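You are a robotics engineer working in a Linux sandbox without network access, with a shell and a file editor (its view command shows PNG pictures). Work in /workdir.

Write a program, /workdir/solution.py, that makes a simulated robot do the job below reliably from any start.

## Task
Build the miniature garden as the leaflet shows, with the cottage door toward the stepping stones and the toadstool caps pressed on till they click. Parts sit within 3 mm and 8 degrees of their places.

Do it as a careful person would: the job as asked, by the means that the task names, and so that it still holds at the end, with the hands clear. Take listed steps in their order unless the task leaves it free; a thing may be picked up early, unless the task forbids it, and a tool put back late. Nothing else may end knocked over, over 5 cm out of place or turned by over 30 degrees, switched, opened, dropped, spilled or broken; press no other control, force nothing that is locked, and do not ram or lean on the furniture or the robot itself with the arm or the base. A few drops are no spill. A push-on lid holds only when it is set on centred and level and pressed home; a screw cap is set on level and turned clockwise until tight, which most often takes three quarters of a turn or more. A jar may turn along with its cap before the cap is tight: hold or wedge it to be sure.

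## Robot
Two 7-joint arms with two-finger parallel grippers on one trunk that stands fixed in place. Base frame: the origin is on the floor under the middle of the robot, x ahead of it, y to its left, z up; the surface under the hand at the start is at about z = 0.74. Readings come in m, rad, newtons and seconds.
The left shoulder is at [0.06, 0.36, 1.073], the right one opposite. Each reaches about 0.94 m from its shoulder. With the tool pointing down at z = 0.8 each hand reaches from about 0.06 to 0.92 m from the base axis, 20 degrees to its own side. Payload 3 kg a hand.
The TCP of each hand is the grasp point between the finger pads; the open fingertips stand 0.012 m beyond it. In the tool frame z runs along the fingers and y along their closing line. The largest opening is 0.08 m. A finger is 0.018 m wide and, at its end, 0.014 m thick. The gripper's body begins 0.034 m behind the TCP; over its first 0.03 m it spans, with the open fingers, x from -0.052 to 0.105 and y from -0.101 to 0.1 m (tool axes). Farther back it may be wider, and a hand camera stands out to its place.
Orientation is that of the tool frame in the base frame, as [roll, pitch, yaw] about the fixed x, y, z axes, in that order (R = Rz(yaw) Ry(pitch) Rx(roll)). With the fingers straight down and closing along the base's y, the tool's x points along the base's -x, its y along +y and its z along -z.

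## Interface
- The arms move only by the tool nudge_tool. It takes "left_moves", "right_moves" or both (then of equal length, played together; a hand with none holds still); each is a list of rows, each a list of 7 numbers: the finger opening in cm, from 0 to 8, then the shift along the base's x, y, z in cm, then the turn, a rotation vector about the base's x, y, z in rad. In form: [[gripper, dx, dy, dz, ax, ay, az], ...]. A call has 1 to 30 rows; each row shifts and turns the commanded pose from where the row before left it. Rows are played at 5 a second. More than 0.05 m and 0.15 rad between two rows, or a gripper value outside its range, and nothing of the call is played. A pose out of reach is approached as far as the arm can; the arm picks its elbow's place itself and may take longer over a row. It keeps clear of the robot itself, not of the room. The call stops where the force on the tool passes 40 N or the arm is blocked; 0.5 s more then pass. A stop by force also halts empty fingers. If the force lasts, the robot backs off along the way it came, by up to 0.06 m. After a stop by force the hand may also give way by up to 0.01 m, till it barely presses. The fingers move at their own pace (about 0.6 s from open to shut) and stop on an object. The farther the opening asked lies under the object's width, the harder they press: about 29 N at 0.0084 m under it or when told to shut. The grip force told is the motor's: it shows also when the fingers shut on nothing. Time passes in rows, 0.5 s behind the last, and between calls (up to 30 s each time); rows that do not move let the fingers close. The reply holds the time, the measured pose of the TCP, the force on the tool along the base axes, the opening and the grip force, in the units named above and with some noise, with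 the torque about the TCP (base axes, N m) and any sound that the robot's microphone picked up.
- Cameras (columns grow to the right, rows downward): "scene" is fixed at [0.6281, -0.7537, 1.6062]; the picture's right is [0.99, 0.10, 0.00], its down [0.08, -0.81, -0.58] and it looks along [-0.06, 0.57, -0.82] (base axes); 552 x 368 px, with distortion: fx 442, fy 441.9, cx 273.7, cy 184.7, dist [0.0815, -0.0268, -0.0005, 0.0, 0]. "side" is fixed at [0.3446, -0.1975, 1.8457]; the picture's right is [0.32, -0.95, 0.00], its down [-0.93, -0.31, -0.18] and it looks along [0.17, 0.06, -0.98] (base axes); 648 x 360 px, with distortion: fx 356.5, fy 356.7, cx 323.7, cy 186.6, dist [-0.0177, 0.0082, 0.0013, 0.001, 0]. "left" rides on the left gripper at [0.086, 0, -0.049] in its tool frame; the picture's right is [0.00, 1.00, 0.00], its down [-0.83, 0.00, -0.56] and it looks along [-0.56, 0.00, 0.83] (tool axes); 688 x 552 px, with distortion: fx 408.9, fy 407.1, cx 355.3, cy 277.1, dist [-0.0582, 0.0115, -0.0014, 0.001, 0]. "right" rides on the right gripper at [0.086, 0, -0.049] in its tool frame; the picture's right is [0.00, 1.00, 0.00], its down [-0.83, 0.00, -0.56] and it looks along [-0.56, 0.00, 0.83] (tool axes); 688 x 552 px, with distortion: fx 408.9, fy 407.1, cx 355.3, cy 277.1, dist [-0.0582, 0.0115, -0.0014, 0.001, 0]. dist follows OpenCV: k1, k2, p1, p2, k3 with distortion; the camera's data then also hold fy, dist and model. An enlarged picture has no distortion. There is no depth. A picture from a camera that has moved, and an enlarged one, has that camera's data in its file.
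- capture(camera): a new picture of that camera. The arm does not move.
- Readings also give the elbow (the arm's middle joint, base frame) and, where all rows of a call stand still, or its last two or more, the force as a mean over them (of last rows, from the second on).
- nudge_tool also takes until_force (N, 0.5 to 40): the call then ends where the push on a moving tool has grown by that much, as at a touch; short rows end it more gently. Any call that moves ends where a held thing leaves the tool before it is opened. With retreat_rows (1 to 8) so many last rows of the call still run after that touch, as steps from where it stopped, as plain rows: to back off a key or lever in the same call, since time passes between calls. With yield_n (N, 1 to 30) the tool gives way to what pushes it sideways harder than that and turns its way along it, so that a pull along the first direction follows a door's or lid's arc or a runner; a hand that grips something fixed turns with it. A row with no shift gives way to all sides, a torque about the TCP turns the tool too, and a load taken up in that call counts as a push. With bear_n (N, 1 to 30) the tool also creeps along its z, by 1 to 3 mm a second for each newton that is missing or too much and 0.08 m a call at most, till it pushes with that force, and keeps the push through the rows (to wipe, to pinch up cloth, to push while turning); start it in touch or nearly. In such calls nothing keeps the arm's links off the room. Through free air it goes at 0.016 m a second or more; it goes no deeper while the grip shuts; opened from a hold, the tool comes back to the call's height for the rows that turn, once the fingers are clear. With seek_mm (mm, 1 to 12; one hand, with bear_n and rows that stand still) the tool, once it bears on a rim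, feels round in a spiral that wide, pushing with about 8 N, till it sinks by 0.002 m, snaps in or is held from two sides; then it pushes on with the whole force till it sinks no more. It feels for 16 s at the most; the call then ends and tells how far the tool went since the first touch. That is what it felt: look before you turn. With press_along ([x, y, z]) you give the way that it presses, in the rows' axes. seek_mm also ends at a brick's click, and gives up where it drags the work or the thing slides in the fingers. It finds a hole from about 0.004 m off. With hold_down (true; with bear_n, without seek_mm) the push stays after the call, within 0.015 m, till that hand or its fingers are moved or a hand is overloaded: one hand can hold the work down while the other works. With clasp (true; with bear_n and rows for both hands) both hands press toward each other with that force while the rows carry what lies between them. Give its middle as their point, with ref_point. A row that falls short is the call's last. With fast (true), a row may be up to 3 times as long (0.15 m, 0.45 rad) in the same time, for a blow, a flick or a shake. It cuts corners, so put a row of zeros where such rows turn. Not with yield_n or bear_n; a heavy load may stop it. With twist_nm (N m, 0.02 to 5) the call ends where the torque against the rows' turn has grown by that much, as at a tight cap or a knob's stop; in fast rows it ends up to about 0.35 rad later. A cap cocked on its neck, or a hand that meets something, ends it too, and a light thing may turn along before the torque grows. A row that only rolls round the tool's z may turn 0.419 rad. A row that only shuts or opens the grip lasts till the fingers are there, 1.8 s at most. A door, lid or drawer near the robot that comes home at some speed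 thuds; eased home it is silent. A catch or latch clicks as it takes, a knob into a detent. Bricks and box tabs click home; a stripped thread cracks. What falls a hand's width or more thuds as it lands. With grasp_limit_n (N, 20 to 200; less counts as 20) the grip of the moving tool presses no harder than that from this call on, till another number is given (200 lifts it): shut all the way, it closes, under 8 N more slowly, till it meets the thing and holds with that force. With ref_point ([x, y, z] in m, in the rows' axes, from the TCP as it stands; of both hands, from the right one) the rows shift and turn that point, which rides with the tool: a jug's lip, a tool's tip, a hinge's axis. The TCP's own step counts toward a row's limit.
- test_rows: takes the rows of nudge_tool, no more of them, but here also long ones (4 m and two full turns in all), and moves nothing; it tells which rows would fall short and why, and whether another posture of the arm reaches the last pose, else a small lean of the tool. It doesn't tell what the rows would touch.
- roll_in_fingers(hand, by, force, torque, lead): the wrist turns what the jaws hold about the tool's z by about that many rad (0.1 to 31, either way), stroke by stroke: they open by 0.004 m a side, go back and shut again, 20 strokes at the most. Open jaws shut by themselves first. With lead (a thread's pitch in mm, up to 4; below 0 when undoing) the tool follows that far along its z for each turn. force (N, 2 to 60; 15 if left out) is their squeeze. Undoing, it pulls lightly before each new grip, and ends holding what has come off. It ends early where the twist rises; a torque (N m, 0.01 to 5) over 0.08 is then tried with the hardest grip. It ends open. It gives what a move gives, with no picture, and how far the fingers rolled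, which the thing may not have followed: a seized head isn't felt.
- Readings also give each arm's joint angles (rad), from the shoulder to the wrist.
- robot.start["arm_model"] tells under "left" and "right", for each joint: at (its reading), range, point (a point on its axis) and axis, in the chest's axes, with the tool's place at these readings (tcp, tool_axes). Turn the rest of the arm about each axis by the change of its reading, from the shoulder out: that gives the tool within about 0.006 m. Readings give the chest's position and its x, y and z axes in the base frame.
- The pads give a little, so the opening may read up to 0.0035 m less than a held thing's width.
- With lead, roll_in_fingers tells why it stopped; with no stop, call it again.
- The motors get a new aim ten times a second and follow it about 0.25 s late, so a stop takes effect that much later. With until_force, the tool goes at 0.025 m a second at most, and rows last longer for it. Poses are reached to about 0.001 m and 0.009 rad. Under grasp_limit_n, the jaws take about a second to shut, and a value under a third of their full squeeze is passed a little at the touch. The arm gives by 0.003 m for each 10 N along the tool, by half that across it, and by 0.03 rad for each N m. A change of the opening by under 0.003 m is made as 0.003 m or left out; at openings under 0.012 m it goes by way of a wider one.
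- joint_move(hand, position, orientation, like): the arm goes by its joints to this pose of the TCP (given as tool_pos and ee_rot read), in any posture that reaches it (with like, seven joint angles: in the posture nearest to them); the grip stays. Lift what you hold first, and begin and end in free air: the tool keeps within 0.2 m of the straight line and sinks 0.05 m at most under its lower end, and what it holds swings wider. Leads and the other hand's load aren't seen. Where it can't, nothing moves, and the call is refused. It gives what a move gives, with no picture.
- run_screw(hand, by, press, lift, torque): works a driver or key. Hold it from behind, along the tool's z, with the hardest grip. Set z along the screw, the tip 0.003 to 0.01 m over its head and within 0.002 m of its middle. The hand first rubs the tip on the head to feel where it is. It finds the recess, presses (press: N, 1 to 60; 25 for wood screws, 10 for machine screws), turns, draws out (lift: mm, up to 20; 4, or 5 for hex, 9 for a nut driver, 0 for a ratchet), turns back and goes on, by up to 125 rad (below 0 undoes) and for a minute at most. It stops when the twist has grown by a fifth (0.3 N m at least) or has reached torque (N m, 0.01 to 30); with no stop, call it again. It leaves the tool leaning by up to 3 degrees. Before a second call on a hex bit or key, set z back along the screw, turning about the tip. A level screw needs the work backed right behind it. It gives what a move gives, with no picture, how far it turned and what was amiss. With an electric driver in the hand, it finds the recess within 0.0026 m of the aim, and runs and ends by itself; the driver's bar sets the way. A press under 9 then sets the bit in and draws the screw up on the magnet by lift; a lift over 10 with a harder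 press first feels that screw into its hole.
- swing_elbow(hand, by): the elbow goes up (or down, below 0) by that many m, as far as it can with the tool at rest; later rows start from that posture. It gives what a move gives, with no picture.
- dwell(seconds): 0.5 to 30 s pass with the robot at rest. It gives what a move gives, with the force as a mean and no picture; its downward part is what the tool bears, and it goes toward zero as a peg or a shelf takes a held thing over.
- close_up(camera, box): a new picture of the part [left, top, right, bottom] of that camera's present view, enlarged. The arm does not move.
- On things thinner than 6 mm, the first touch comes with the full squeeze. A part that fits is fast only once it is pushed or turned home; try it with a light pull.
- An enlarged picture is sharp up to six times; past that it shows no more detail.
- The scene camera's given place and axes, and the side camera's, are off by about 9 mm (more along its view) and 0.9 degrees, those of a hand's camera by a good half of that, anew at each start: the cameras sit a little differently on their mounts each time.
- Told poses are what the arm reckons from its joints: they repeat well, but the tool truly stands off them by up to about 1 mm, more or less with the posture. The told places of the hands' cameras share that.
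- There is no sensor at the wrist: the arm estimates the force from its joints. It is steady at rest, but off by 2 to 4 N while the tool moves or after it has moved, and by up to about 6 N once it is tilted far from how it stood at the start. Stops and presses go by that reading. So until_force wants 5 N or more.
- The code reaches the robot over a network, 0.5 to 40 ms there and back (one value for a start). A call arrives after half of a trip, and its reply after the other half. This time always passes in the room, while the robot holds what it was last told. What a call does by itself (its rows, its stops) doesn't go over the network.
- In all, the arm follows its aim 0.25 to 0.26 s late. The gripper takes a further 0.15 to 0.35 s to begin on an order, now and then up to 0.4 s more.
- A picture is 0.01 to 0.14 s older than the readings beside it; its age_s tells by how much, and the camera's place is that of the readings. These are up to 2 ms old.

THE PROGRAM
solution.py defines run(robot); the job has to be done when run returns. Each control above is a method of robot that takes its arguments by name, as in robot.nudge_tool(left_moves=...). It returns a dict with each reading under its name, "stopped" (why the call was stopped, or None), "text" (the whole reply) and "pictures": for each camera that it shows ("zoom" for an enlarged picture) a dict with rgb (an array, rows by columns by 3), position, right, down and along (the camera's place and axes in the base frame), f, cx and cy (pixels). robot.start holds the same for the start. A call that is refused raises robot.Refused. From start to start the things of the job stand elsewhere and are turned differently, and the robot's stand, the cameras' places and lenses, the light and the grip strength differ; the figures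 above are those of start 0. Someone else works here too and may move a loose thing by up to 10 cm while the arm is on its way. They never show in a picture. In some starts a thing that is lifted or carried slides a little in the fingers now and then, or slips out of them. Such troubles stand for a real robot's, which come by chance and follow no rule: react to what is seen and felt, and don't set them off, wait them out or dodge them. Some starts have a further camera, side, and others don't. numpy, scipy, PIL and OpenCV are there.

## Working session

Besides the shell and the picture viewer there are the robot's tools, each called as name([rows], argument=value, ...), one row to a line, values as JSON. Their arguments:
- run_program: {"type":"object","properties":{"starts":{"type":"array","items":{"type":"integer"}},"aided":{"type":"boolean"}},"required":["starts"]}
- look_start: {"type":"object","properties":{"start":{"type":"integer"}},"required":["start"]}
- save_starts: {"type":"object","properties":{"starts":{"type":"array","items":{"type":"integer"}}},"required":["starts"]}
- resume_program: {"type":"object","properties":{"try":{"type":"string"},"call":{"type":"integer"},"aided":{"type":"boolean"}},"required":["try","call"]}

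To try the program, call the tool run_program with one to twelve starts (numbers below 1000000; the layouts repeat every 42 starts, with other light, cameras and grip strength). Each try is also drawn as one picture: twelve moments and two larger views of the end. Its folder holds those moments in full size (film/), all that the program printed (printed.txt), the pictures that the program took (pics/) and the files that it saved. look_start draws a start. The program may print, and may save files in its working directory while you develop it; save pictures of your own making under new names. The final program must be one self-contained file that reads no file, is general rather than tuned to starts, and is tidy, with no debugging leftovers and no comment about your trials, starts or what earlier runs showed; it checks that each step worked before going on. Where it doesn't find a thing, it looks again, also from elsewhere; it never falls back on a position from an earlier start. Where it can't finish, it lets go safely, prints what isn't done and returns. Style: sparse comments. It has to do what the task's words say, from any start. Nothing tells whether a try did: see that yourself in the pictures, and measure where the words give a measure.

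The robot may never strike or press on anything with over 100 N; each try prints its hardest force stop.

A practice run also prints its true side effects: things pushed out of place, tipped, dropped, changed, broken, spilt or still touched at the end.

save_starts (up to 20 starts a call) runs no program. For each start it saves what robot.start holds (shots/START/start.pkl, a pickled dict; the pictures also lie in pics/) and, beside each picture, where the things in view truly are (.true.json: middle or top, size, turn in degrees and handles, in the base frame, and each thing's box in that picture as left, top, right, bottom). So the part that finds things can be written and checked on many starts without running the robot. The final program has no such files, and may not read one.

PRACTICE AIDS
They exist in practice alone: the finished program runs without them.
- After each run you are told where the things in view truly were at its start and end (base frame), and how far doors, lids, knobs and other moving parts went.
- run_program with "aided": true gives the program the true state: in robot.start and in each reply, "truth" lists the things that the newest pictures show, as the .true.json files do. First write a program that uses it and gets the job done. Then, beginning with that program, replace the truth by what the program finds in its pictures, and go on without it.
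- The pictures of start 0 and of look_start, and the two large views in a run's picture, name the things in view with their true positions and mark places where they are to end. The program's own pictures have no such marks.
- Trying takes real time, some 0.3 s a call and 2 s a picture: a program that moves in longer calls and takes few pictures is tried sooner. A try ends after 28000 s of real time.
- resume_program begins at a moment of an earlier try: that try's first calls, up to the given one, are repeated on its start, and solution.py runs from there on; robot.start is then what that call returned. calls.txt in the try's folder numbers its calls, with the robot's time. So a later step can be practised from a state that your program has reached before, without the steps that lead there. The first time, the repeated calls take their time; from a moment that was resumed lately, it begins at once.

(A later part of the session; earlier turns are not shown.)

run_program(starts=[77,78,79,80,81,82,86,88,92,93,95,97])

```text
start 77: the program ran to its end; ended at 877 s after 440 calls; force stops 0; side effects: none; picture: runs/034_start77/film.png
truly, at the start (base frame, m): garden base middle [0.709, -0.011, 0.752], turned -180.0 degrees; cottage middle [0.673, 0.184, 0.766], turned 13.0 degrees; footbridge middle [0.52, -0.167, 0.758], turned 39.0 degrees; picket fence middle [0.907, -0.308, 0.758], turned -144.0 degrees; picket fence middle [0.75, -0.371, 0.758], turned 138.0 degrees; fir trunk middle [0.75, 0.19, 0.774], turned -62.0 degrees; toadstool stem middle [0.664, -0.314, 0.757], turned -75.0 degrees; toadstool stem middle [0.687, -0.158, 0.757], turned 127.0 degrees; lamp post middle [0.767, 0.141, 0.773], turned -59.0 degrees; cottage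 roof middle [0.785, 0.3, 0.755], turned -131.0 degrees; chimney middle [0.617, 0.155, 0.759], turned 3.0 degrees; lower fir tier middle [0.511, 0.079, 0.752], turned -39.0 degrees; fir top middle [0.878, -0.069, 0.761], turned 71.0 degrees; toadstool cap middle [0.808, -0.193, 0.749], turned 138.0 degrees; toadstool cap middle [0.437, -0.126, 0.749], turned -120.0 degrees; spout middle [0.66, 0.445, 0.754], turned -90.0 degrees
truly, at the end (base frame, m): garden base middle [0.709, -0.011, 0.752], turned 180.0 degrees; cottage middle [0.729, -0.051, 0.776], turned 179.0 degrees; footbridge middle [0.674, 0.029, 0.768], turned -180.0 degrees; picket fence middle [0.617, -0.077, 0.768], turned 0.0 degrees; picket fence middle [0.797, 0.055, 0.768], turned 180.0 degrees; fir trunk middle [0.803, -0.056, 0.784], turned -52.0 degrees; toadstool stem middle [0.651, -0.033, 0.767], turned -147.0 degrees; toadstool stem middle [0.802, 0.004, 0.767], turned 132.0 degrees; lamp post middle [0.605, 0.009, 0.783], turned 0.0 degrees; cottage roof middle [0.729, -0.051, 0.81], turned 179.0 degrees; chimney middle [0.729, -0.051, 0.829], turned 0.0 degrees; lower fir tier middle [0.804, -0.056, 0.792], turned -51.0 degrees; fir top middle [0.803, -0.056, 0.825], turned -111.0 degrees; toadstool cap middle [0.651, -0.033, 0.788], turned 137.0 degrees; toadstool cap middle [0.802, 0.004, 0.788], turned -75.0 degrees; smallest slate middle [0.645, 0.515, 0.745], turned -90.0 degrees
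Trying again: the footbridge is not where it was.
The garden is built.

start 78: the program ran to its end; ended at 826 s after 409 calls; force stops 0; side effects: none; picture: runs/034_start78/film.png
truly, at the start (base frame, m): garden base middle [0.564, -0.175, 0.752], turned -94.0 degrees; cottage middle [0.649, 0.085, 0.766], turned -164.0 degrees; footbridge middle [0.717, -0.33, 0.758], turned -9.0 degrees; picket fence middle [0.932, -0.431, 0.758], turned 2.0 degrees; picket fence middle [0.863, -0.468, 0.758], turned -105.0 degrees; fir trunk middle [0.728, -0.083, 0.774], turned -98.0 degrees; toadstool stem middle [0.63, -0.404, 0.757], turned -169.0 degrees; toadstool stem middle [0.7, -0.173, 0.757], turned -16.0 degrees; lamp post middle [0.626, 0.004, 0.773], turned -90.0 degrees; cottage roof middle [0.43, 0.158, 0.755], turned 76.0 degrees; chimney middle [0.513, 0.216, 0.759], turned -45.0 degrees; lower fir tier middle [0.785, 0.189, 0.752], turned -143.0 degrees; fir top middle [0.561, 0.049, 0.761], turned -59.0 degrees; toadstool cap middle [0.539, -0.379, 0.749], turned -170.0 degrees; toadstool cap middle [0.433, -0.409, 0.749], turned 130.0 degrees; plant cup middle [0.635, 0.302, 0.773], turned -90.0 degrees
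truly, at the end (base frame, m): garden base middle [0.564, -0.175, 0.752], turned -94.0 degrees; cottage middle [0.605, -0.158, 0.776], turned -94.0 degrees; footbridge middle [0.522, -0.207, 0.768], turned 86.0 degrees; picket fence middle [0.622, -0.272, 0.768], turned -94.0 degrees; picket fence middle [0.505, -0.083, 0.768], turned 86.0 degrees; fir trunk middle [0.616, -0.085, 0.784], turned -91.0 degrees; toadstool stem middle [0.556, -0.082, 0.767], turned 106.0 degrees; toadstool stem middle [0.581, -0.234, 0.767], turned -126.0 degrees; lamp post middle [0.536, -0.277, 0.783], turned -3.0 degrees; cottage roof middle [0.606, -0.158, 0.81], turned -94.0 degrees; chimney middle [0.605, -0.159, 0.829], turned -4.0 degrees; lower fir tier middle [0.616, -0.085, 0.792], turned -163.0 degrees; fir top middle [0.616, -0.085, 0.825], turned -55.0 degrees; toadstool cap middle [0.556, -0.082, 0.788], turned 176.0 degrees; toadstool cap middle [0.581, -0.234, 0.788], turned 171.0 degrees; middle slate middle [0.623, 0.5, 0.745], turned -90.0 degrees
The garden is built.

start 79: the program ran to its end; ended at 830 s after 411 calls; force stops 0; side effects: none; picture: runs/034_start79/film.png
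truly, at the start (base frame, m): garden base middle [0.655, -0.03, 0.752], turned -90.0 degrees; cottage middle [0.445, -0.162, 0.766], turned 29.0 degrees; footbridge middle [0.579, -0.206, 0.758], turned 158.0 degrees; picket fence middle [0.857, -0.313, 0.758], turned -57.0 degrees; picket fence middle [0.701, -0.225, 0.758], turned 85.0 degrees; fir trunk middle [0.699, 0.128, 0.774], turned -81.0 degrees; toadstool stem middle [0.802, 0.04, 0.757], turned -41.0 degrees; toadstool stem middle [0.724, -0.292, 0.757], turned -104.0 degrees; lamp post middle [0.799, 0.101, 0.773], turned -77.0 degrees; cottage roof middle [0.513, 0.078, 0.755], turned 91.0 degrees; chimney middle [0.784, 0.186, 0.759], turned -87.0 degrees; lower fir tier middle [0.6, 0.21, 0.752], turned -73.0 degrees; fir top middle [0.771, 0.325, 0.761], turned 88.0 degrees; toadstool cap middle [0.619, -0.275, 0.749], turned -180.0 degrees; toadstool cap middle [0.761, -0.426, 0.749], turned 16.0 degrees; spout middle [0.61, 0.445, 0.754], turned -90.0 degrees
truly, at the end (base frame, m): garden base middle [0.655, -0.03, 0.752], turned -90.0 degrees; cottage middle [0.696, -0.01, 0.776], turned -90.0 degrees; footbridge middle [0.615, -0.065, 0.768], turned -90.0 degrees; picket fence middle [0.721, -0.121, 0.768], turned 90.0 degrees; picket fence middle [0.59, 0.058, 0.768], turned 90.0 degrees; fir trunk middle [0.7, 0.064, 0.784], turned -80.0 degrees; toadstool stem middle [0.678, -0.088, 0.767], turned -51.0 degrees; toadstool stem middle [0.641, 0.062, 0.767], turned -147.0 degrees; lamp post middle [0.635, -0.134, 0.783], turned -90.0 degrees; cottage roof middle [0.695, -0.01, 0.81], turned -90.0 degrees; chimney middle [0.695, -0.01, 0.829], turned -90.0 degrees; lower fir tier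 middle [0.7, 0.064, 0.792], turned -90.0 degrees; fir top middle [0.7, 0.064, 0.825], turned 0.0 degrees; toadstool cap middle [0.678, -0.088, 0.788], turned -160.0 degrees; toadstool cap middle [0.641, 0.062, 0.788], turned 174.0 degrees; plant cup middle [0.685, 0.452, 0.773], turned -90.0 degrees
Trying again: the left arm was stopped: stopped in row 12 (left hand): the held thing left the tool; the commanded pose is now the measured one.
Trying again: the left arm was stopped: stopped in row 15 (left hand): the held thing left the tool; the commanded pose is now the measured one.
Trying again: the left arm was stopped: stopped in row 4 (left hand): the held thing left the tool; the commanded pose is now the measured one.
The garden is built.

start 80: the program ran to its end; ended at 653 s after 352 calls; force stops 0; side effects: none; picture: runs/034_start80/film.png
truly, at the start (base frame, m): garden base middle [0.428, 0.008, 0.752], turned 163.0 degrees; cottage middle [0.531, 0.379, 0.766], turned 133.0 degrees; footbridge middle [0.436, -0.163, 0.758], turned 159.0 degrees; picket fence middle [0.7, -0.14, 0.758], turned -138.0 degrees; picket fence middle [0.63, -0.042, 0.758], turned -155.0 degrees; fir trunk middle [0.646, 0.146, 0.774], turned -58.0 degrees; toadstool stem middle [0.643, -0.313, 0.757], turned 154.0 degrees; toadstool stem middle [0.675, -0.27, 0.757], turned 15.0 degrees; lamp post middle [0.724, 0.271, 0.773], turned -104.0 degrees; cottage roof middle [0.694, 0.375, 0.755], turned -13.0 degrees; chimney middle [0.542, 0.307, 0.759], turned -166.0 degrees; lower fir tier middle [0.563, 0.176, 0.752], turned -76.0 degrees; fir top middle [0.54, 0.255, 0.761], turned 35.0 degrees; toadstool cap middle [0.632, -0.408, 0.749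], turned -22.0 degrees; toadstool cap middle [0.811, -0.265, 0.749], turned 135.0 degrees; plant cup middle [0.635, 0.502, 0.773], turned -90.0 degrees
truly, at the end (base frame, m): garden base middle [0.428, 0.008, 0.752], turned 163.0 degrees; cottage middle [0.436, -0.036, 0.776], turned 163.0 degrees; footbridge middle [0.406, 0.056, 0.768], turned 163.0 degrees; picket fence middle [0.532, 0.045, 0.768], turned 163.0 degrees; picket fence middle [0.321, -0.029, 0.768], turned 163.0 degrees; fir trunk middle [0.505, -0.063, 0.784], turned -80.0 degrees; toadstool stem middle [0.52, -0.005, 0.767], turned -168.0 degrees; lamp post middle [0.335, 0.057, 0.783], turned -107.0 degrees; cottage roof middle [0.436, -0.037, 0.81], turned 163.0 degrees; chimney middle [0.437, -0.037, 0.829], turned 163.0 degrees; lower fir tier middle [0.505, -0.062, 0.792], turned -86.0 degrees; fir top middle [0.505, -0.062, 0.825], turned 33.0 degrees; toadstool cap middle [0.366, 0.004, 0.788], turned -20.0 degrees; toadstool cap middle [0.52, -0.005, 0.788], turned 173.0 degrees; plant cup middle [0.635, 0.502, 0.773], turned -90.0 degrees; small slate middle [0.62, 0.59, 0.745], turned -90.0 degrees
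Trying again: the cottage roof was not gripped well.
The garden is built.

start 81: the program ran to its end; ended at 738 s after 375 calls; force stops 0; side effects: none; picture: runs/034_start81/film.png
truly, at the start (base frame, m): garden base middle [0.542, -0.034, 0.752], turned -131.0 degrees; cottage middle [0.65, 0.231, 0.766], turned 166.0 degrees; footbridge middle [0.744, -0.271, 0.758], turned 180.0 degrees; picket fence middle [0.494, -0.247, 0.758], turned -158.0 degrees; picket fence middle [0.763, 0.011, 0.758], turned -141.0 degrees; fir trunk middle [0.768, 0.163, 0.774], turned -120.0 degrees; toadstool stem middle [0.861, -0.372, 0.757], turned 63.0 degrees; toadstool stem middle [0.713, -0.213, 0.757], turned 164.0 degrees; lamp post middle [0.78, 0.238, 0.773], turned -86.0 degrees; cottage roof middle [0.816, 0.296, 0.755], turned -156.0 degrees; chimney middle [0.722, 0.343, 0.759], turned -109.0 degrees; lower fir tier middle [0.48, 0.22, 0.752], turned -15.0 degrees; fir top middle [0.759, 0.107, 0.761], turned -171.0 degrees; toadstool cap middle [0.915, -0.282, 0.749], turned 128.0 degrees; toadstool cap middle [0.603, -0.256, 0.749], turned 134.0 degrees; spout middle [0.61, 0.445, 0.754], turned -90.0 degrees
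truly, at the end (base frame, m): garden base middle [0.542, -0.034, 0.752], turned -131.0 degrees; cottage middle [0.586, -0.045, 0.776], turned -130.0 degrees; footbridge middle [0.488, -0.034, 0.768], turned -131.0 degrees; picket fence middle [0.549, 0.076, 0.768], turned 49.0 degrees; picket fence middle [0.532, -0.147, 0.768], turned 49.0 degrees; fir trunk middle [0.637, 0.008, 0.784], turned -136.0 degrees; toadstool stem middle [0.521, -0.093, 0.767], turned 62.0 degrees; toadstool stem middle [0.591, 0.045, 0.767], turned -97.0 degrees; lamp post middle [0.459, -0.099, 0.783], turned -131.0 degrees; cottage roof middle [0.585, -0.045, 0.81], turned -130.0 degrees; chimney middle [0.585, -0.044, 0.829], turned -130.0 degrees; lower fir tier middle [0.637, 0.008, 0.792], turned -40.0 degrees; fir top middle [0.637, 0.009, 0.825], turned -171.0 degrees; toadstool cap middle [0.521, -0.093, 0.788], turned -163.0 degrees; toadstool cap middle [0.591, 0.045, 0.788], turned -131.0 degrees; plant cup middle [0.685, 0.452, 0.773], turned -90.0 degrees
Trying again: the left arm was stopped: stopped in row 16 (left hand): the held thing left the tool; the commanded pose is now the measured one.
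The garden is built.

start 82: the program ran to its end; ended at 656 s after 350 calls; force stops 0; side effects: none; picture: runs/034_start82/film.png
truly, at the start (base frame, m): garden base middle [0.484, -0.039, 0.752], turned 175.0 degrees; cottage middle [0.77, -0.085, 0.766], turned -22.0 degrees; footbridge middle [0.683, -0.064, 0.758], turned -136.0 degrees; picket fence middle [0.752, -0.22, 0.758], turned -104.0 degrees; picket fence middle [0.447, -0.203, 0.758], turned -87.0 degrees; fir trunk middle [0.674, 0.125, 0.774], turned -114.0 degrees; toadstool stem middle [0.574, -0.313, 0.757], turned 58.0 degrees; toadstool stem middle [0.787, -0.385, 0.757], turned -26.0 degrees; lamp post middle [0.716, 0.166, 0.773], turned -108.0 degrees; cottage roof middle [0.522, 0.31, 0.755], turned 22.0 degrees; chimney middle [0.587, 0.271, 0.759], turned 17.0 degrees; lower fir tier middle [0.723, 0.261, 0.752], turned 98.0 degrees; fir top middle [0.664, -0.138, 0.761], turned 58.0 degrees; toadstool cap middle [0.7, -0.345, 0.749], turned 85.0 degrees; toadstool cap middle [0.88, -0.348, 0.749], turned 38.0 degrees; spout middle [0.56, 0.395, 0.754], turned -90.0 degrees
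truly, at the end (base frame, m): garden base middle [0.484, -0.039, 0.752], turned 175.0 degrees; cottage middle [0.501, -0.081, 0.776], turned 175.0 degrees; footbridge middle [0.454, 0.004, 0.768], turned 175.0 degrees; picket fence middle [0.387, -0.097, 0.768], turned -5.0 degrees; picket fence middle [0.578, 0.019, 0.768], turned 175.0 degrees; fir trunk middle [0.574, -0.093, 0.784], turned -134.0 degrees; toadstool stem middle [0.425, -0.056, 0.767], turned -172.0 degrees; toadstool stem middle [0.578, -0.032, 0.767], turned -162.0 degrees; lamp post middle [0.382, -0.01, 0.783], turned -95.0 degrees; cottage roof middle [0.501, -0.081, 0.81], turned -5.0 degrees; chimney middle [0.501, -0.082, 0.829], turned -5.0 degrees; lower fir tier middle [0.574, -0.092, 0.792], turned 95.0 degrees; fir top middle [0.574, -0.092, 0.825], turned 85.0 degrees; toadstool cap middle [0.578, -0.032, 0.788], turned 140.0 degrees; toadstool cap middle [0.425, -0.056, 0.788], turned 127.0 degrees; middle slate middle [0.623, 0.6, 0.745], turned -90.0 degrees
The garden is built.

start 86: the program ran to its end; ended at 740 s after 398 calls; force stops 0; side effects: none; picture: runs/034_start86/film.png
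truly, at the start (base frame, m): garden base middle [0.661, -0.161, 0.752], turned -174.0 degrees; cottage middle [0.705, 0.039, 0.766], turned -58.0 degrees; footbridge middle [0.591, -0.363, 0.758], turned 141.0 degrees; picket fence middle [0.702, -0.371, 0.758], turned -2.0 degrees; picket fence middle [0.448, -0.06, 0.758], turned 115.0 degrees; fir trunk middle [0.524, 0.071, 0.774], turned -107.0 degrees; toadstool stem middle [0.496, -0.487, 0.757], turned -31.0 degrees; toadstool stem middle [0.504, -0.429, 0.757], turned -140.0 degrees; lamp post middle [0.772, 0.164, 0.773], turned -120.0 degrees; cottage roof middle [0.701, 0.213, 0.755], turned -100.0 degrees; chimney middle [0.689, 0.101, 0.759], turned 122.0 degrees; lower fir tier middle [0.507, 0.13, 0.752], turned 86.0 degrees; fir top middle [0.343, 0.137, 0.761], turned 87.0 degrees; toadstool cap middle [0.7, -0.565, 0.749], turned 147.0 degrees; toadstool cap middle [0.676, -0.48, 0.749], turned 40.0 degrees; plant cup middle [0.635, 0.352, 0.773], turned -90.0 degrees
truly, at the end (base frame, m): garden base middle [0.661, -0.161, 0.752], turned -174.0 degrees; cottage middle [0.685, -0.199, 0.776], turned -174.0 degrees; footbridge middle [0.621, -0.126, 0.768], turned 6.0 degrees; picket fence middle [0.576, -0.237, 0.768], turned 6.0 degrees; picket fence middle [0.74, -0.086, 0.768], turned 6.0 degrees; fir trunk middle [0.76, -0.195, 0.784], turned -136.0 degrees; toadstool stem middle [0.751, -0.136, 0.767], turned 137.0 degrees; toadstool stem middle [0.605, -0.19, 0.767], turned 90.0 degrees; lamp post middle [0.555, -0.153, 0.783], turned -174.0 degrees; cottage roof middle [0.684, -0.198, 0.81], turned 6.0 degrees; chimney middle [0.684, -0.199, 0.829], turned 96.0 degrees; lower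 fir tier middle [0.76, -0.196, 0.792], turned 57.0 degrees; fir top middle [0.759, -0.195, 0.825], turned 16.0 degrees; toadstool cap middle [0.751, -0.137, 0.788], turned -130.0 degrees; toadstool cap middle [0.605, -0.19, 0.788], turned 81.0 degrees; largest slate middle [0.54, 0.535, 0.745], turned -90.0 degrees
Trying again: the fir top is not where it was.
Trying again: the right arm was stopped: stopped in row 6 (right hand): the held thing left the tool; the commanded pose is now the measured one.
The garden is built.

start 88: the program ran to its end; ended at 691 s after 366 calls; force stops 0; side effects: none; picture: runs/034_start88/film.png
truly, at the start (base frame, m): garden base middle [0.599, -0.183, 0.752], turned -88.0 degrees; cottage middle [0.519, 0.103, 0.766], turned -48.0 degrees; footbridge middle [0.414, -0.328, 0.758], turned -90.0 degrees; picket fence middle [0.554, -0.574, 0.758], turned -11.0 degrees; picket fence middle [0.798, -0.477, 0.758], turned 101.0 degrees; fir trunk middle [0.761, -0.076, 0.774], turned -112.0 degrees; toadstool stem middle [0.743, -0.165, 0.757], turned 98.0 degrees; toadstool stem middle [0.748, -0.306, 0.757], turned 78.0 degrees; lamp post middle [0.701, 0.054, 0.773], turned -61.0 degrees; cottage roof middle [0.755, 0.166, 0.755], turned 118.0 degrees; chimney middle [0.618, 0.151, 0.759], turned 56.0 degrees; lower fir tier middle [0.431, -0.054, 0.752], turned 136.0 degrees; fir top middle [0.39, 0.133, 0.761], turned 68.0 degrees; toadstool cap middle [0.582, -0.392, 0.749], turned -11.0 degrees; toadstool cap middle [0.681, -0.444, 0.749], turned 161.0 degrees; plant cup middle [0.635, 0.302, 0.773], turned -90.0 degrees
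truly, at the end (base frame, m): garden base middle [0.599, -0.183, 0.752], turned -88.0 degrees; cottage middle [0.639, -0.162, 0.776], turned -88.0 degrees; footbridge middle [0.56, -0.219, 0.768], turned 92.0 degrees; picket fence middle [0.53, -0.098, 0.768], turned 92.0 degrees; picket fence middle [0.667, -0.274, 0.768], turned -88.0 degrees; fir trunk middle [0.641, -0.088, 0.784], turned -115.0 degrees; toadstool stem middle [0.622, -0.241, 0.767], turned 9.0 degrees; toadstool stem middle [0.581, -0.091, 0.767], turned 32.0 degrees; lamp post middle [0.582, -0.288, 0.783], turned -88.0 degrees; cottage roof middle [0.639, -0.163, 0.81], turned 92.0 degrees; chimney middle [0.64, -0.163, 0.829], turned 2.0 degrees; lower fir tier middle [0.641, -0.088, 0.792], turned 153.0 degrees; fir top middle [0.64, -0.088, 0.825], turned 62.0 degrees; toadstool cap middle [0.622, -0.241, 0.788], turned 50.0 degrees; toadstool cap middle [0.581, -0.091, 0.788], turned 128.0 degrees; middle slate middle [0.623, 0.5, 0.745], turned -90.0 degrees
Trying again: the cottage is not where it was.
The garden is built.

start 92: the program ran to its end; ended at 624 s after 351 calls; force stops 0; side effects: none; picture: runs/034_start92/film.png
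truly, at the start (base frame, m): garden base middle [0.578, -0.024, 0.752], turned -82.0 degrees; cottage middle [0.42, 0.353, 0.766], turned -62.0 degrees; footbridge middle [0.528, -0.44, 0.758], turned 96.0 degrees; picket fence middle [0.506, -0.203, 0.758], turned -177.0 degrees; picket fence middle [0.616, -0.23, 0.758], turned 66.0 degrees; fir trunk middle [0.642, 0.164, 0.774], turned -106.0 degrees; toadstool stem middle [0.539, -0.25, 0.757], turned -3.0 degrees; toadstool stem middle [0.715, -0.258, 0.757], turned 51.0 degrees; lamp post middle [0.767, 0.213, 0.773], turned -75.0 degrees; cottage roof middle [0.733, 0.34, 0.755], turned -150.0 degrees; chimney middle [0.559, 0.323, 0.759], turned 94.0 degrees; lower fir tier middle [0.516, 0.244, 0.752], turned 28.0 degrees; fir top middle [0.732, 0.087, 0.761], turned 89.0 degrees; toadstool cap middle [0.751, -0.057, 0.749], turned 30.0 degrees; toadstool cap middle [0.661, -0.33, 0.749], turned 111.0 degrees; plant cup middle [0.635, 0.452, 0.773], turned -90.0 degrees
truly, at the end (base frame, m): garden base middle [0.578, -0.024, 0.752], turned -82.0 degrees; cottage middle [0.615, 0.001, 0.776], turned -82.0 degrees; footbridge middle [0.543, -0.065, 0.768], turned 98.0 degrees; picket fence middle [0.501, 0.053, 0.768], turned -82.0 degrees; picket fence middle [0.657, -0.106, 0.768], turned 98.0 degrees; fir trunk middle [0.61, 0.075, 0.784], turned -123.0 degrees; toadstool stem middle [0.608, -0.078, 0.767], turned -50.0 degrees; toadstool stem middle [0.551, 0.065, 0.767], turned 14.0 degrees; lamp post middle [0.573, -0.13, 0.783], turned -172.0 degrees; cottage roof middle [0.615, 0.001, 0.81], turned -82.0 degrees; chimney middle [0.615, 0.001, 0.829], turned 8.0 degrees; lower fir tier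 middle [0.61, 0.075, 0.792], turned -3.0 degrees; fir top middle [0.611, 0.075, 0.825], turned 78.0 degrees; toadstool cap middle [0.551, 0.065, 0.788], turned -27.0 degrees; toadstool cap middle [0.608, -0.078, 0.788], turned 149.0 degrees; plant cup middle [0.635, 0.452, 0.773], turned -90.0 degrees
Trying again: the cottage is not where it was.
The garden is built.

start 93: the program ran to its end; ended at 656 s after 354 calls; force stops 0; side effects: none; picture: runs/034_start93/film.png
truly, at the start (base frame, m): garden base middle [0.515, -0.086, 0.752], turned -75.0 degrees; cottage middle [0.706, 0.013, 0.766], turned 137.0 degrees; footbridge middle [0.701, -0.211, 0.758], turned 125.0 degrees; picket fence middle [0.566, -0.347, 0.758], turned 18.0 degrees; picket fence middle [0.691, -0.453, 0.758], turned -135.0 degrees; fir trunk middle [0.661, 0.101, 0.774], turned -93.0 degrees; toadstool stem middle [0.562, -0.425, 0.757], turned 77.0 degrees; toadstool stem middle [0.644, -0.399, 0.757], turned -162.0 degrees; lamp post middle [0.724, 0.174, 0.773], turned -97.0 degrees; cottage roof middle [0.592, 0.171, 0.755], turned 116.0 degrees; chimney middle [0.501, 0.33, 0.759], turned -112.0 degrees; lower fir tier middle [0.792, 0.225, 0.752], turned 26.0 degrees; fir top middle [0.764, 0.123, 0.761], turned -107.0 degrees; toadstool cap middle [0.548, -0.271, 0.749], turned -75.0 degrees; toadstool cap middle [0.861, -0.339, 0.749], turned -130.0 degrees; plant cup middle [0.635, 0.402, 0.773], turned -90.0 degrees
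truly, at the end (base frame, m): garden base middle [0.515, -0.086, 0.752], turned -75.0 degrees; cottage middle [0.549, -0.057, 0.776], turned -76.0 degrees; footbridge middle [0.485, -0.13, 0.768], turned -75.0 degrees; picket fence middle [0.602, -0.158, 0.768], turned 104.0 degrees; picket fence middle [0.429, -0.017, 0.768], turned -75.0 degrees; fir trunk middle [0.535, 0.017, 0.784], turned -109.0 degrees; toadstool stem middle [0.551, -0.137, 0.767], turned 63.0 degrees; toadstool stem middle [0.477, 0.0, 0.767], turned -148.0 degrees; lamp post middle [0.522, -0.191, 0.783], turned -165.0 degrees; cottage roof middle [0.549, -0.056, 0.81], turned -76.0 degrees; chimney middle [0.55, -0.056, 0.829], turned -166.0 degrees; lower fir tier middle [0.534, 0.017, 0.792], turned -25.0 degrees; fir top middle [0.535, 0.017, 0.825], turned -154.0 degrees; toadstool cap middle [0.477, 0.0, 0.788], turned -155.0 degrees; toadstool cap middle [0.551, -0.137, 0.788], turned -76.0 degrees; middle slate middle [0.623, 0.6, 0.745], turned -90.0 degrees
The garden is built.

start 95: the program ran to its end; ended at 770 s after 404 calls; force stops 0; side effects: none; picture: runs/034_start95/film.png
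truly, at the start (base frame, m): garden base middle [0.653, -0.109, 0.752], turned -174.0 degrees; cottage middle [0.577, 0.064, 0.766], turned -72.0 degrees; footbridge middle [0.538, -0.471, 0.758], turned -71.0 degrees; picket fence middle [0.641, -0.39, 0.758], turned 68.0 degrees; picket fence middle [0.47, -0.119, 0.758], turned 94.0 degrees; fir trunk middle [0.674, 0.1, 0.774], turned -76.0 degrees; toadstool stem middle [0.712, -0.256, 0.757], turned -88.0 degrees; toadstool stem middle [0.696, -0.351, 0.757], turned -91.0 degrees; lamp post middle [0.624, 0.123, 0.773], turned -123.0 degrees; cottage roof middle [0.624, 0.194, 0.755], turned -115.0 degrees; chimney middle [0.407, 0.083, 0.759], turned -114.0 degrees; lower fir tier middle [0.424, 0.001, 0.752], turned 47.0 degrees; fir top middle [0.605, 0.309, 0.761], turned -164.0 degrees; toadstool cap middle [0.761, -0.425, 0.749], turned 144.0 degrees; toadstool cap middle [0.842, -0.428, 0.749], turned -149.0 degrees; plant cup middle [0.635, 0.402, 0.773], turned -90.0 degrees
truly, at the end (base frame, m): garden base middle [0.653, -0.109, 0.752], turned -174.0 degrees; cottage middle [0.678, -0.147, 0.776], turned -174.0 degrees; footbridge middle [0.614, -0.073, 0.768], turned -174.0 degrees; picket fence middle [0.569, -0.184, 0.768], turned 6.0 degrees; picket fence middle [0.735, -0.035, 0.768], turned 6.0 degrees; fir trunk middle [0.752, -0.144, 0.784], turned -94.0 degrees; toadstool stem middle [0.598, -0.137, 0.767], turned -177.0 degrees; toadstool stem middle [0.743, -0.084, 0.767], turned -18.0 degrees; lamp post middle [0.548, -0.1, 0.783], turned -174.0 degrees; cottage roof middle [0.678, -0.147, 0.81], turned 6.0 degrees; chimney middle [0.678, -0.148, 0.829], turned -174.0 degrees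; lower fir tier middle [0.752, -0.144, 0.792], turned 37.0 degrees; fir top middle [0.752, -0.145, 0.825], turned 56.0 degrees; toadstool cap middle [0.743, -0.084, 0.788], turned -138.0 degrees; toadstool cap middle [0.598, -0.137, 0.788], turned -123.0 degrees; middle slate middle [0.623, 0.6, 0.745], turned -90.0 degrees
Trying again: the right arm was stopped: stopped in row 15 (right hand): the held thing left the tool; the commanded pose is now the measured one.
The garden is built.

start 97: the program ran to its end; ended at 894 s after 448 calls; force stops 0; side effects: none; picture: runs/034_start97/film.png
truly, at the start (base frame, m): garden base middle [0.426, -0.052, 0.752], turned 36.0 degrees; cottage middle [0.5, 0.162, 0.766], turned 133.0 degrees; footbridge middle [0.545, -0.258, 0.758], turned -50.0 degrees; picket fence middle [0.689, -0.021, 0.758], turned 175.0 degrees; picket fence middle [0.68, -0.277, 0.758], turned -125.0 degrees; fir trunk middle [0.562, 0.159, 0.774], turned -122.0 degrees; toadstool stem middle [0.766, -0.088, 0.757], turned 152.0 degrees; toadstool stem middle [0.488, -0.288, 0.757], turned -7.0 degrees; lamp post middle [0.731, 0.229, 0.773], turned -95.0 degrees; cottage roof middle [0.701, 0.064, 0.755], turned 26.0 degrees; chimney middle [0.763, 0.252, 0.759], turned 8.0 degrees; lower fir tier middle [0.655, 0.274, 0.752], turned 58.0 degrees; fir top middle [0.477, 0.358, 0.761], turned -46.0 degrees; toadstool cap middle [0.76, -0.005, 0.749], turned 177.0 degrees; toadstool cap middle [0.636, -0.079, 0.749], turned 93.0 degrees; plant cup middle [0.635, 0.452, 0.773], turned -90.0 degrees
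truly, at the end (base frame, m): garden base middle [0.426, -0.052, 0.752], turned 36.0 degrees; cottage middle [0.386, -0.032, 0.776], turned 36.0 degrees; footbridge middle [0.478, -0.063, 0.768], turned -144.0 degrees; picket fence middle [0.461, 0.056, 0.768], turned 37.0 degrees; picket fence middle [0.395, -0.157, 0.768], turned 36.0 degrees; fir trunk middle [0.324, -0.071, 0.784], turned -160.0 degrees; toadstool stem middle [0.46, 0.0, 0.767], turned 134.0 degrees; toadstool stem middle [0.361, -0.119, 0.767], turned 54.0 degrees; lamp post middle [0.522, -0.007, 0.783], turned -144.0 degrees; cottage roof middle [0.386, -0.033, 0.81], turned 36.0 degrees; chimney middle [0.386, -0.033, 0.829], turned -144.0 degrees; lower fir tier middle [0.323, -0.071, 0.792], turned 66.0 degrees; fir top middle [0.324, -0.071, 0.825], turned -134.0 degrees; toadstool cap middle [0.46, 0.0, 0.788], turned -180.0 degrees; toadstool cap middle [0.361, -0.119, 0.788], turned 72.0 degrees; plant cup middle [0.635, 0.452, 0.773], turned -90.0 degrees
Trying again: the left arm was stopped: stopped in row 6 (left hand): the held thing left the tool; the commanded pose is now the measured one.
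Trying again: the left arm was stopped: stopped in row 11 (left hand): the held thing left the tool; the commanded pose is now the measured one.
The garden is built.
```

```bash
cd /workdir; python3 dev/ends.py <<'EOF'
77: 709 -11 752 180;729 -51 776 179;674 29 768 -180;617 -77 768 0;797 55 768 180;803 -56 784 0;651 -33 767 0;802 4 767 0;605 9 783 0;729 -51 810 179;729 -51 829 0;804 -56 792 0;803 -56 825 0;651 -33 788 0;802 4 788 0
78: 564 -175 752 -94;605 -158 776 -94;522 -207 768 86;622 -272 768 -94;505 -83 768 86;616 -85 784 0;556 -82 767 0;581 -234 767 0;536 -277 783 -3;606 -158 810 -94;605 -159 829 -4;616 -85 792 0;616 -85 825 0;556 -82 788 0;581 -234 788 0
79: 655 -30 752 -90;696 -10 776 -90;615 -65 768 -90;721 -121 768 90;590 58 768 90;700 64 784 0;678 -88 767 0;641 62 767 0;635 -134 783 -90;695 -10 810 -90;695 -10 829 -90;700 64 792 0;700 64 825 0;678 -88 788 0;641 62 788 0
80 (one stem not listed, the other entered twice): 428 8 752 163;436 -36 776 163;406 56 768 163;532 45 768 163;321 -29 768 163;505 -63 784 0;520 -5 767 0;520 -5 767 0;335 57 783 -107;436 -37 810 163;437 -37 829 163;505 -62 792 0;505 -62 825 0;366 4 788 0;520 -5 788 0
81: 542 -34 752 -131;586 -45 776 -130;488 -34 768 -131;549 76 768 49;532 -147 768 49;637 8 784 0;521 -93 767 0;591 45 767 0;459 -99 783 -131;585 -45 810 -130;585 -44 829 -130;637 8 792 0;637 9 825 0;521 -93 788 0;591 45 788 0
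82: 484 -39 752 175;501 -81 776 175;454 4 768 175;387 -97 768 -5;578 19 768 175;574 -93 784 0;425 -56 767 0;578 -32 767 0;382 -10 783 -95;501 -81 810 -5;501 -82 829 -5;574 -92 792 0;574 -92 825 0;578 -32 788 0;425 -56 788 0
86: 661 -161 752 -174;685 -199 776 -174;621 -126 768 6;576 -237 768 6;740 -86 768 6;760 -195 784 0;751 -136 767 0;605 -190 767 0;555 -153 783 -174;684 -198 810 6;684 -199 829 96;760 -196 792 0;759 -195 825 0;751 -137 788 0;605 -190 788 0
88: 599 -183 752 -88;639 -162 776 -88;560 -219 768 92;530 -98 768 92;667 -274 768 -88;641 -88 784 0;622 -241 767 0;581 -91 767 0;582 -288 783 -88;639 -163 810 92;640 -163 829 2;641 -88 792 0;640 -88 825 0;622 -241 788 0;581 -91 788 0
92: 578 -24 752 -82;615 1 776 -82;543 -65 768 98;501 53 768 -82;657 -106 768 98;610 75 784 0;608 -78 767 0;551 65 767 0;573 -130 783 -172;615 1 810 -82;615 1 829 8;610 75 792 0;611 75 825 0;551 65 788 0;608 -78 788 0
93: 515 -86 752 -75;549 -57 776 -76;485 -130 768 -75;602 -158 768 104;429 -17 768 -75;535 17 784 0;551 -137 767 0;477 0 767 0;522 -191 783 -165;549 -56 810 -76;550 -56 829 -166;534 17 792 0;535 17 825 0;477 0 788 0;551 -137 788 0
95: 653 -109 752 -174;678 -147 776 -174;614 -73 768 -174;569 -184 768 6;735 -35 768 6;752 -144 784 0;598 -137 767 0;743 -84 767 0;548 -100 783 -174;678 -147 810 6;678 -148 829 -174;752 -144 792 0;752 -145 825 0;743 -84 788 0;598 -137 788 0
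97: 426 -52 752 36;386 -32 776 36;478 -63 768 -144;461 56 768 37;395 -157 768 36;324 -71 784 0;460 0 767 0;361 -119 767 0;522 -7 783 -144;386 -33 810 36;386 -33 829 -144;323 -71 792 0;324 -71 825 0;460 0 788 0;361 -119 788 0
EOF
ls runs/034_start80/pics | grep -v json | tail -32 | tr '\n' ' '
```

```text
77 seats 14 xy 1.0 (tier) z 0.0 yaw 1.0
78 seats 14 xy 1.6 (fence) z 0.0 yaw 1.0
79 seats 14 xy 1.0 (stem) z 0.0 yaw 0.0
80 (one stem not listed, the other entered twice) seats 13 xy 1.8 (chimney) z 0.0 yaw 0.0
81 seats 14 xy 1.7 (top) z 0.0 yaw 1.0
82 seats 14 xy 1.5 (chimney) z 0.0 yaw 0.0
86 seats 14 xy 1.6 (fence) z 0.0 yaw 0.0
88 seats 14 xy 2.2 (chimney) z 0.0 yaw 0.0
92 seats 14 xy 1.6 (top) z 0.0 yaw 0.0
93 seats 14 xy 1.6 (chimney) z 0.0 yaw 1.0
95 seats 14 xy 1.6 (fence) z 0.0 yaw 0.0
97 seats 14 xy 1.6 (roof) z 0.0 yaw 1.0
347_zoom.png 349_zoom.png 350_zoom.png 351_zoom.png 362_zoom.png 364_right.png 365_zoom.png 366_zoom.png 367_zoom.png 368_zoom.png 369_zoom.png 370_zoom.png 371_zoom.png 372_zoom.png 374_right.png 375_zoom.png 376_zoom.png 377_zoom.png 378_zoom.png 379_zoom.png 380_zoom.png 381_zoom.png 382_zoom.png 384_right.png 385_zoom.png 386_zoom.png 387_zoom.png 388_zoom.png 389_zoom.png 390_zoom.png 391_zoom.png 392_zoom.png 
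```

```bash
cd /workdir; python3 - <<'EOF'
from PIL import Image
d='runs/034_start80/pics/'
n=['364_right','374_right','384_right','371_zoom','372_zoom','381_zoom','382_zoom','391_zoom','392_zoom']
W=Image.new('RGB',(1290,1035))
for k,f in enumerate(n):
    W.paste(Image.open(d+f+'.png').convert('RGB').rotate(180).resize((430,345)),(k%3*430,k//3*345))
W.save('/tmp/end80.png')
EOF
```

```text
(no output)
```

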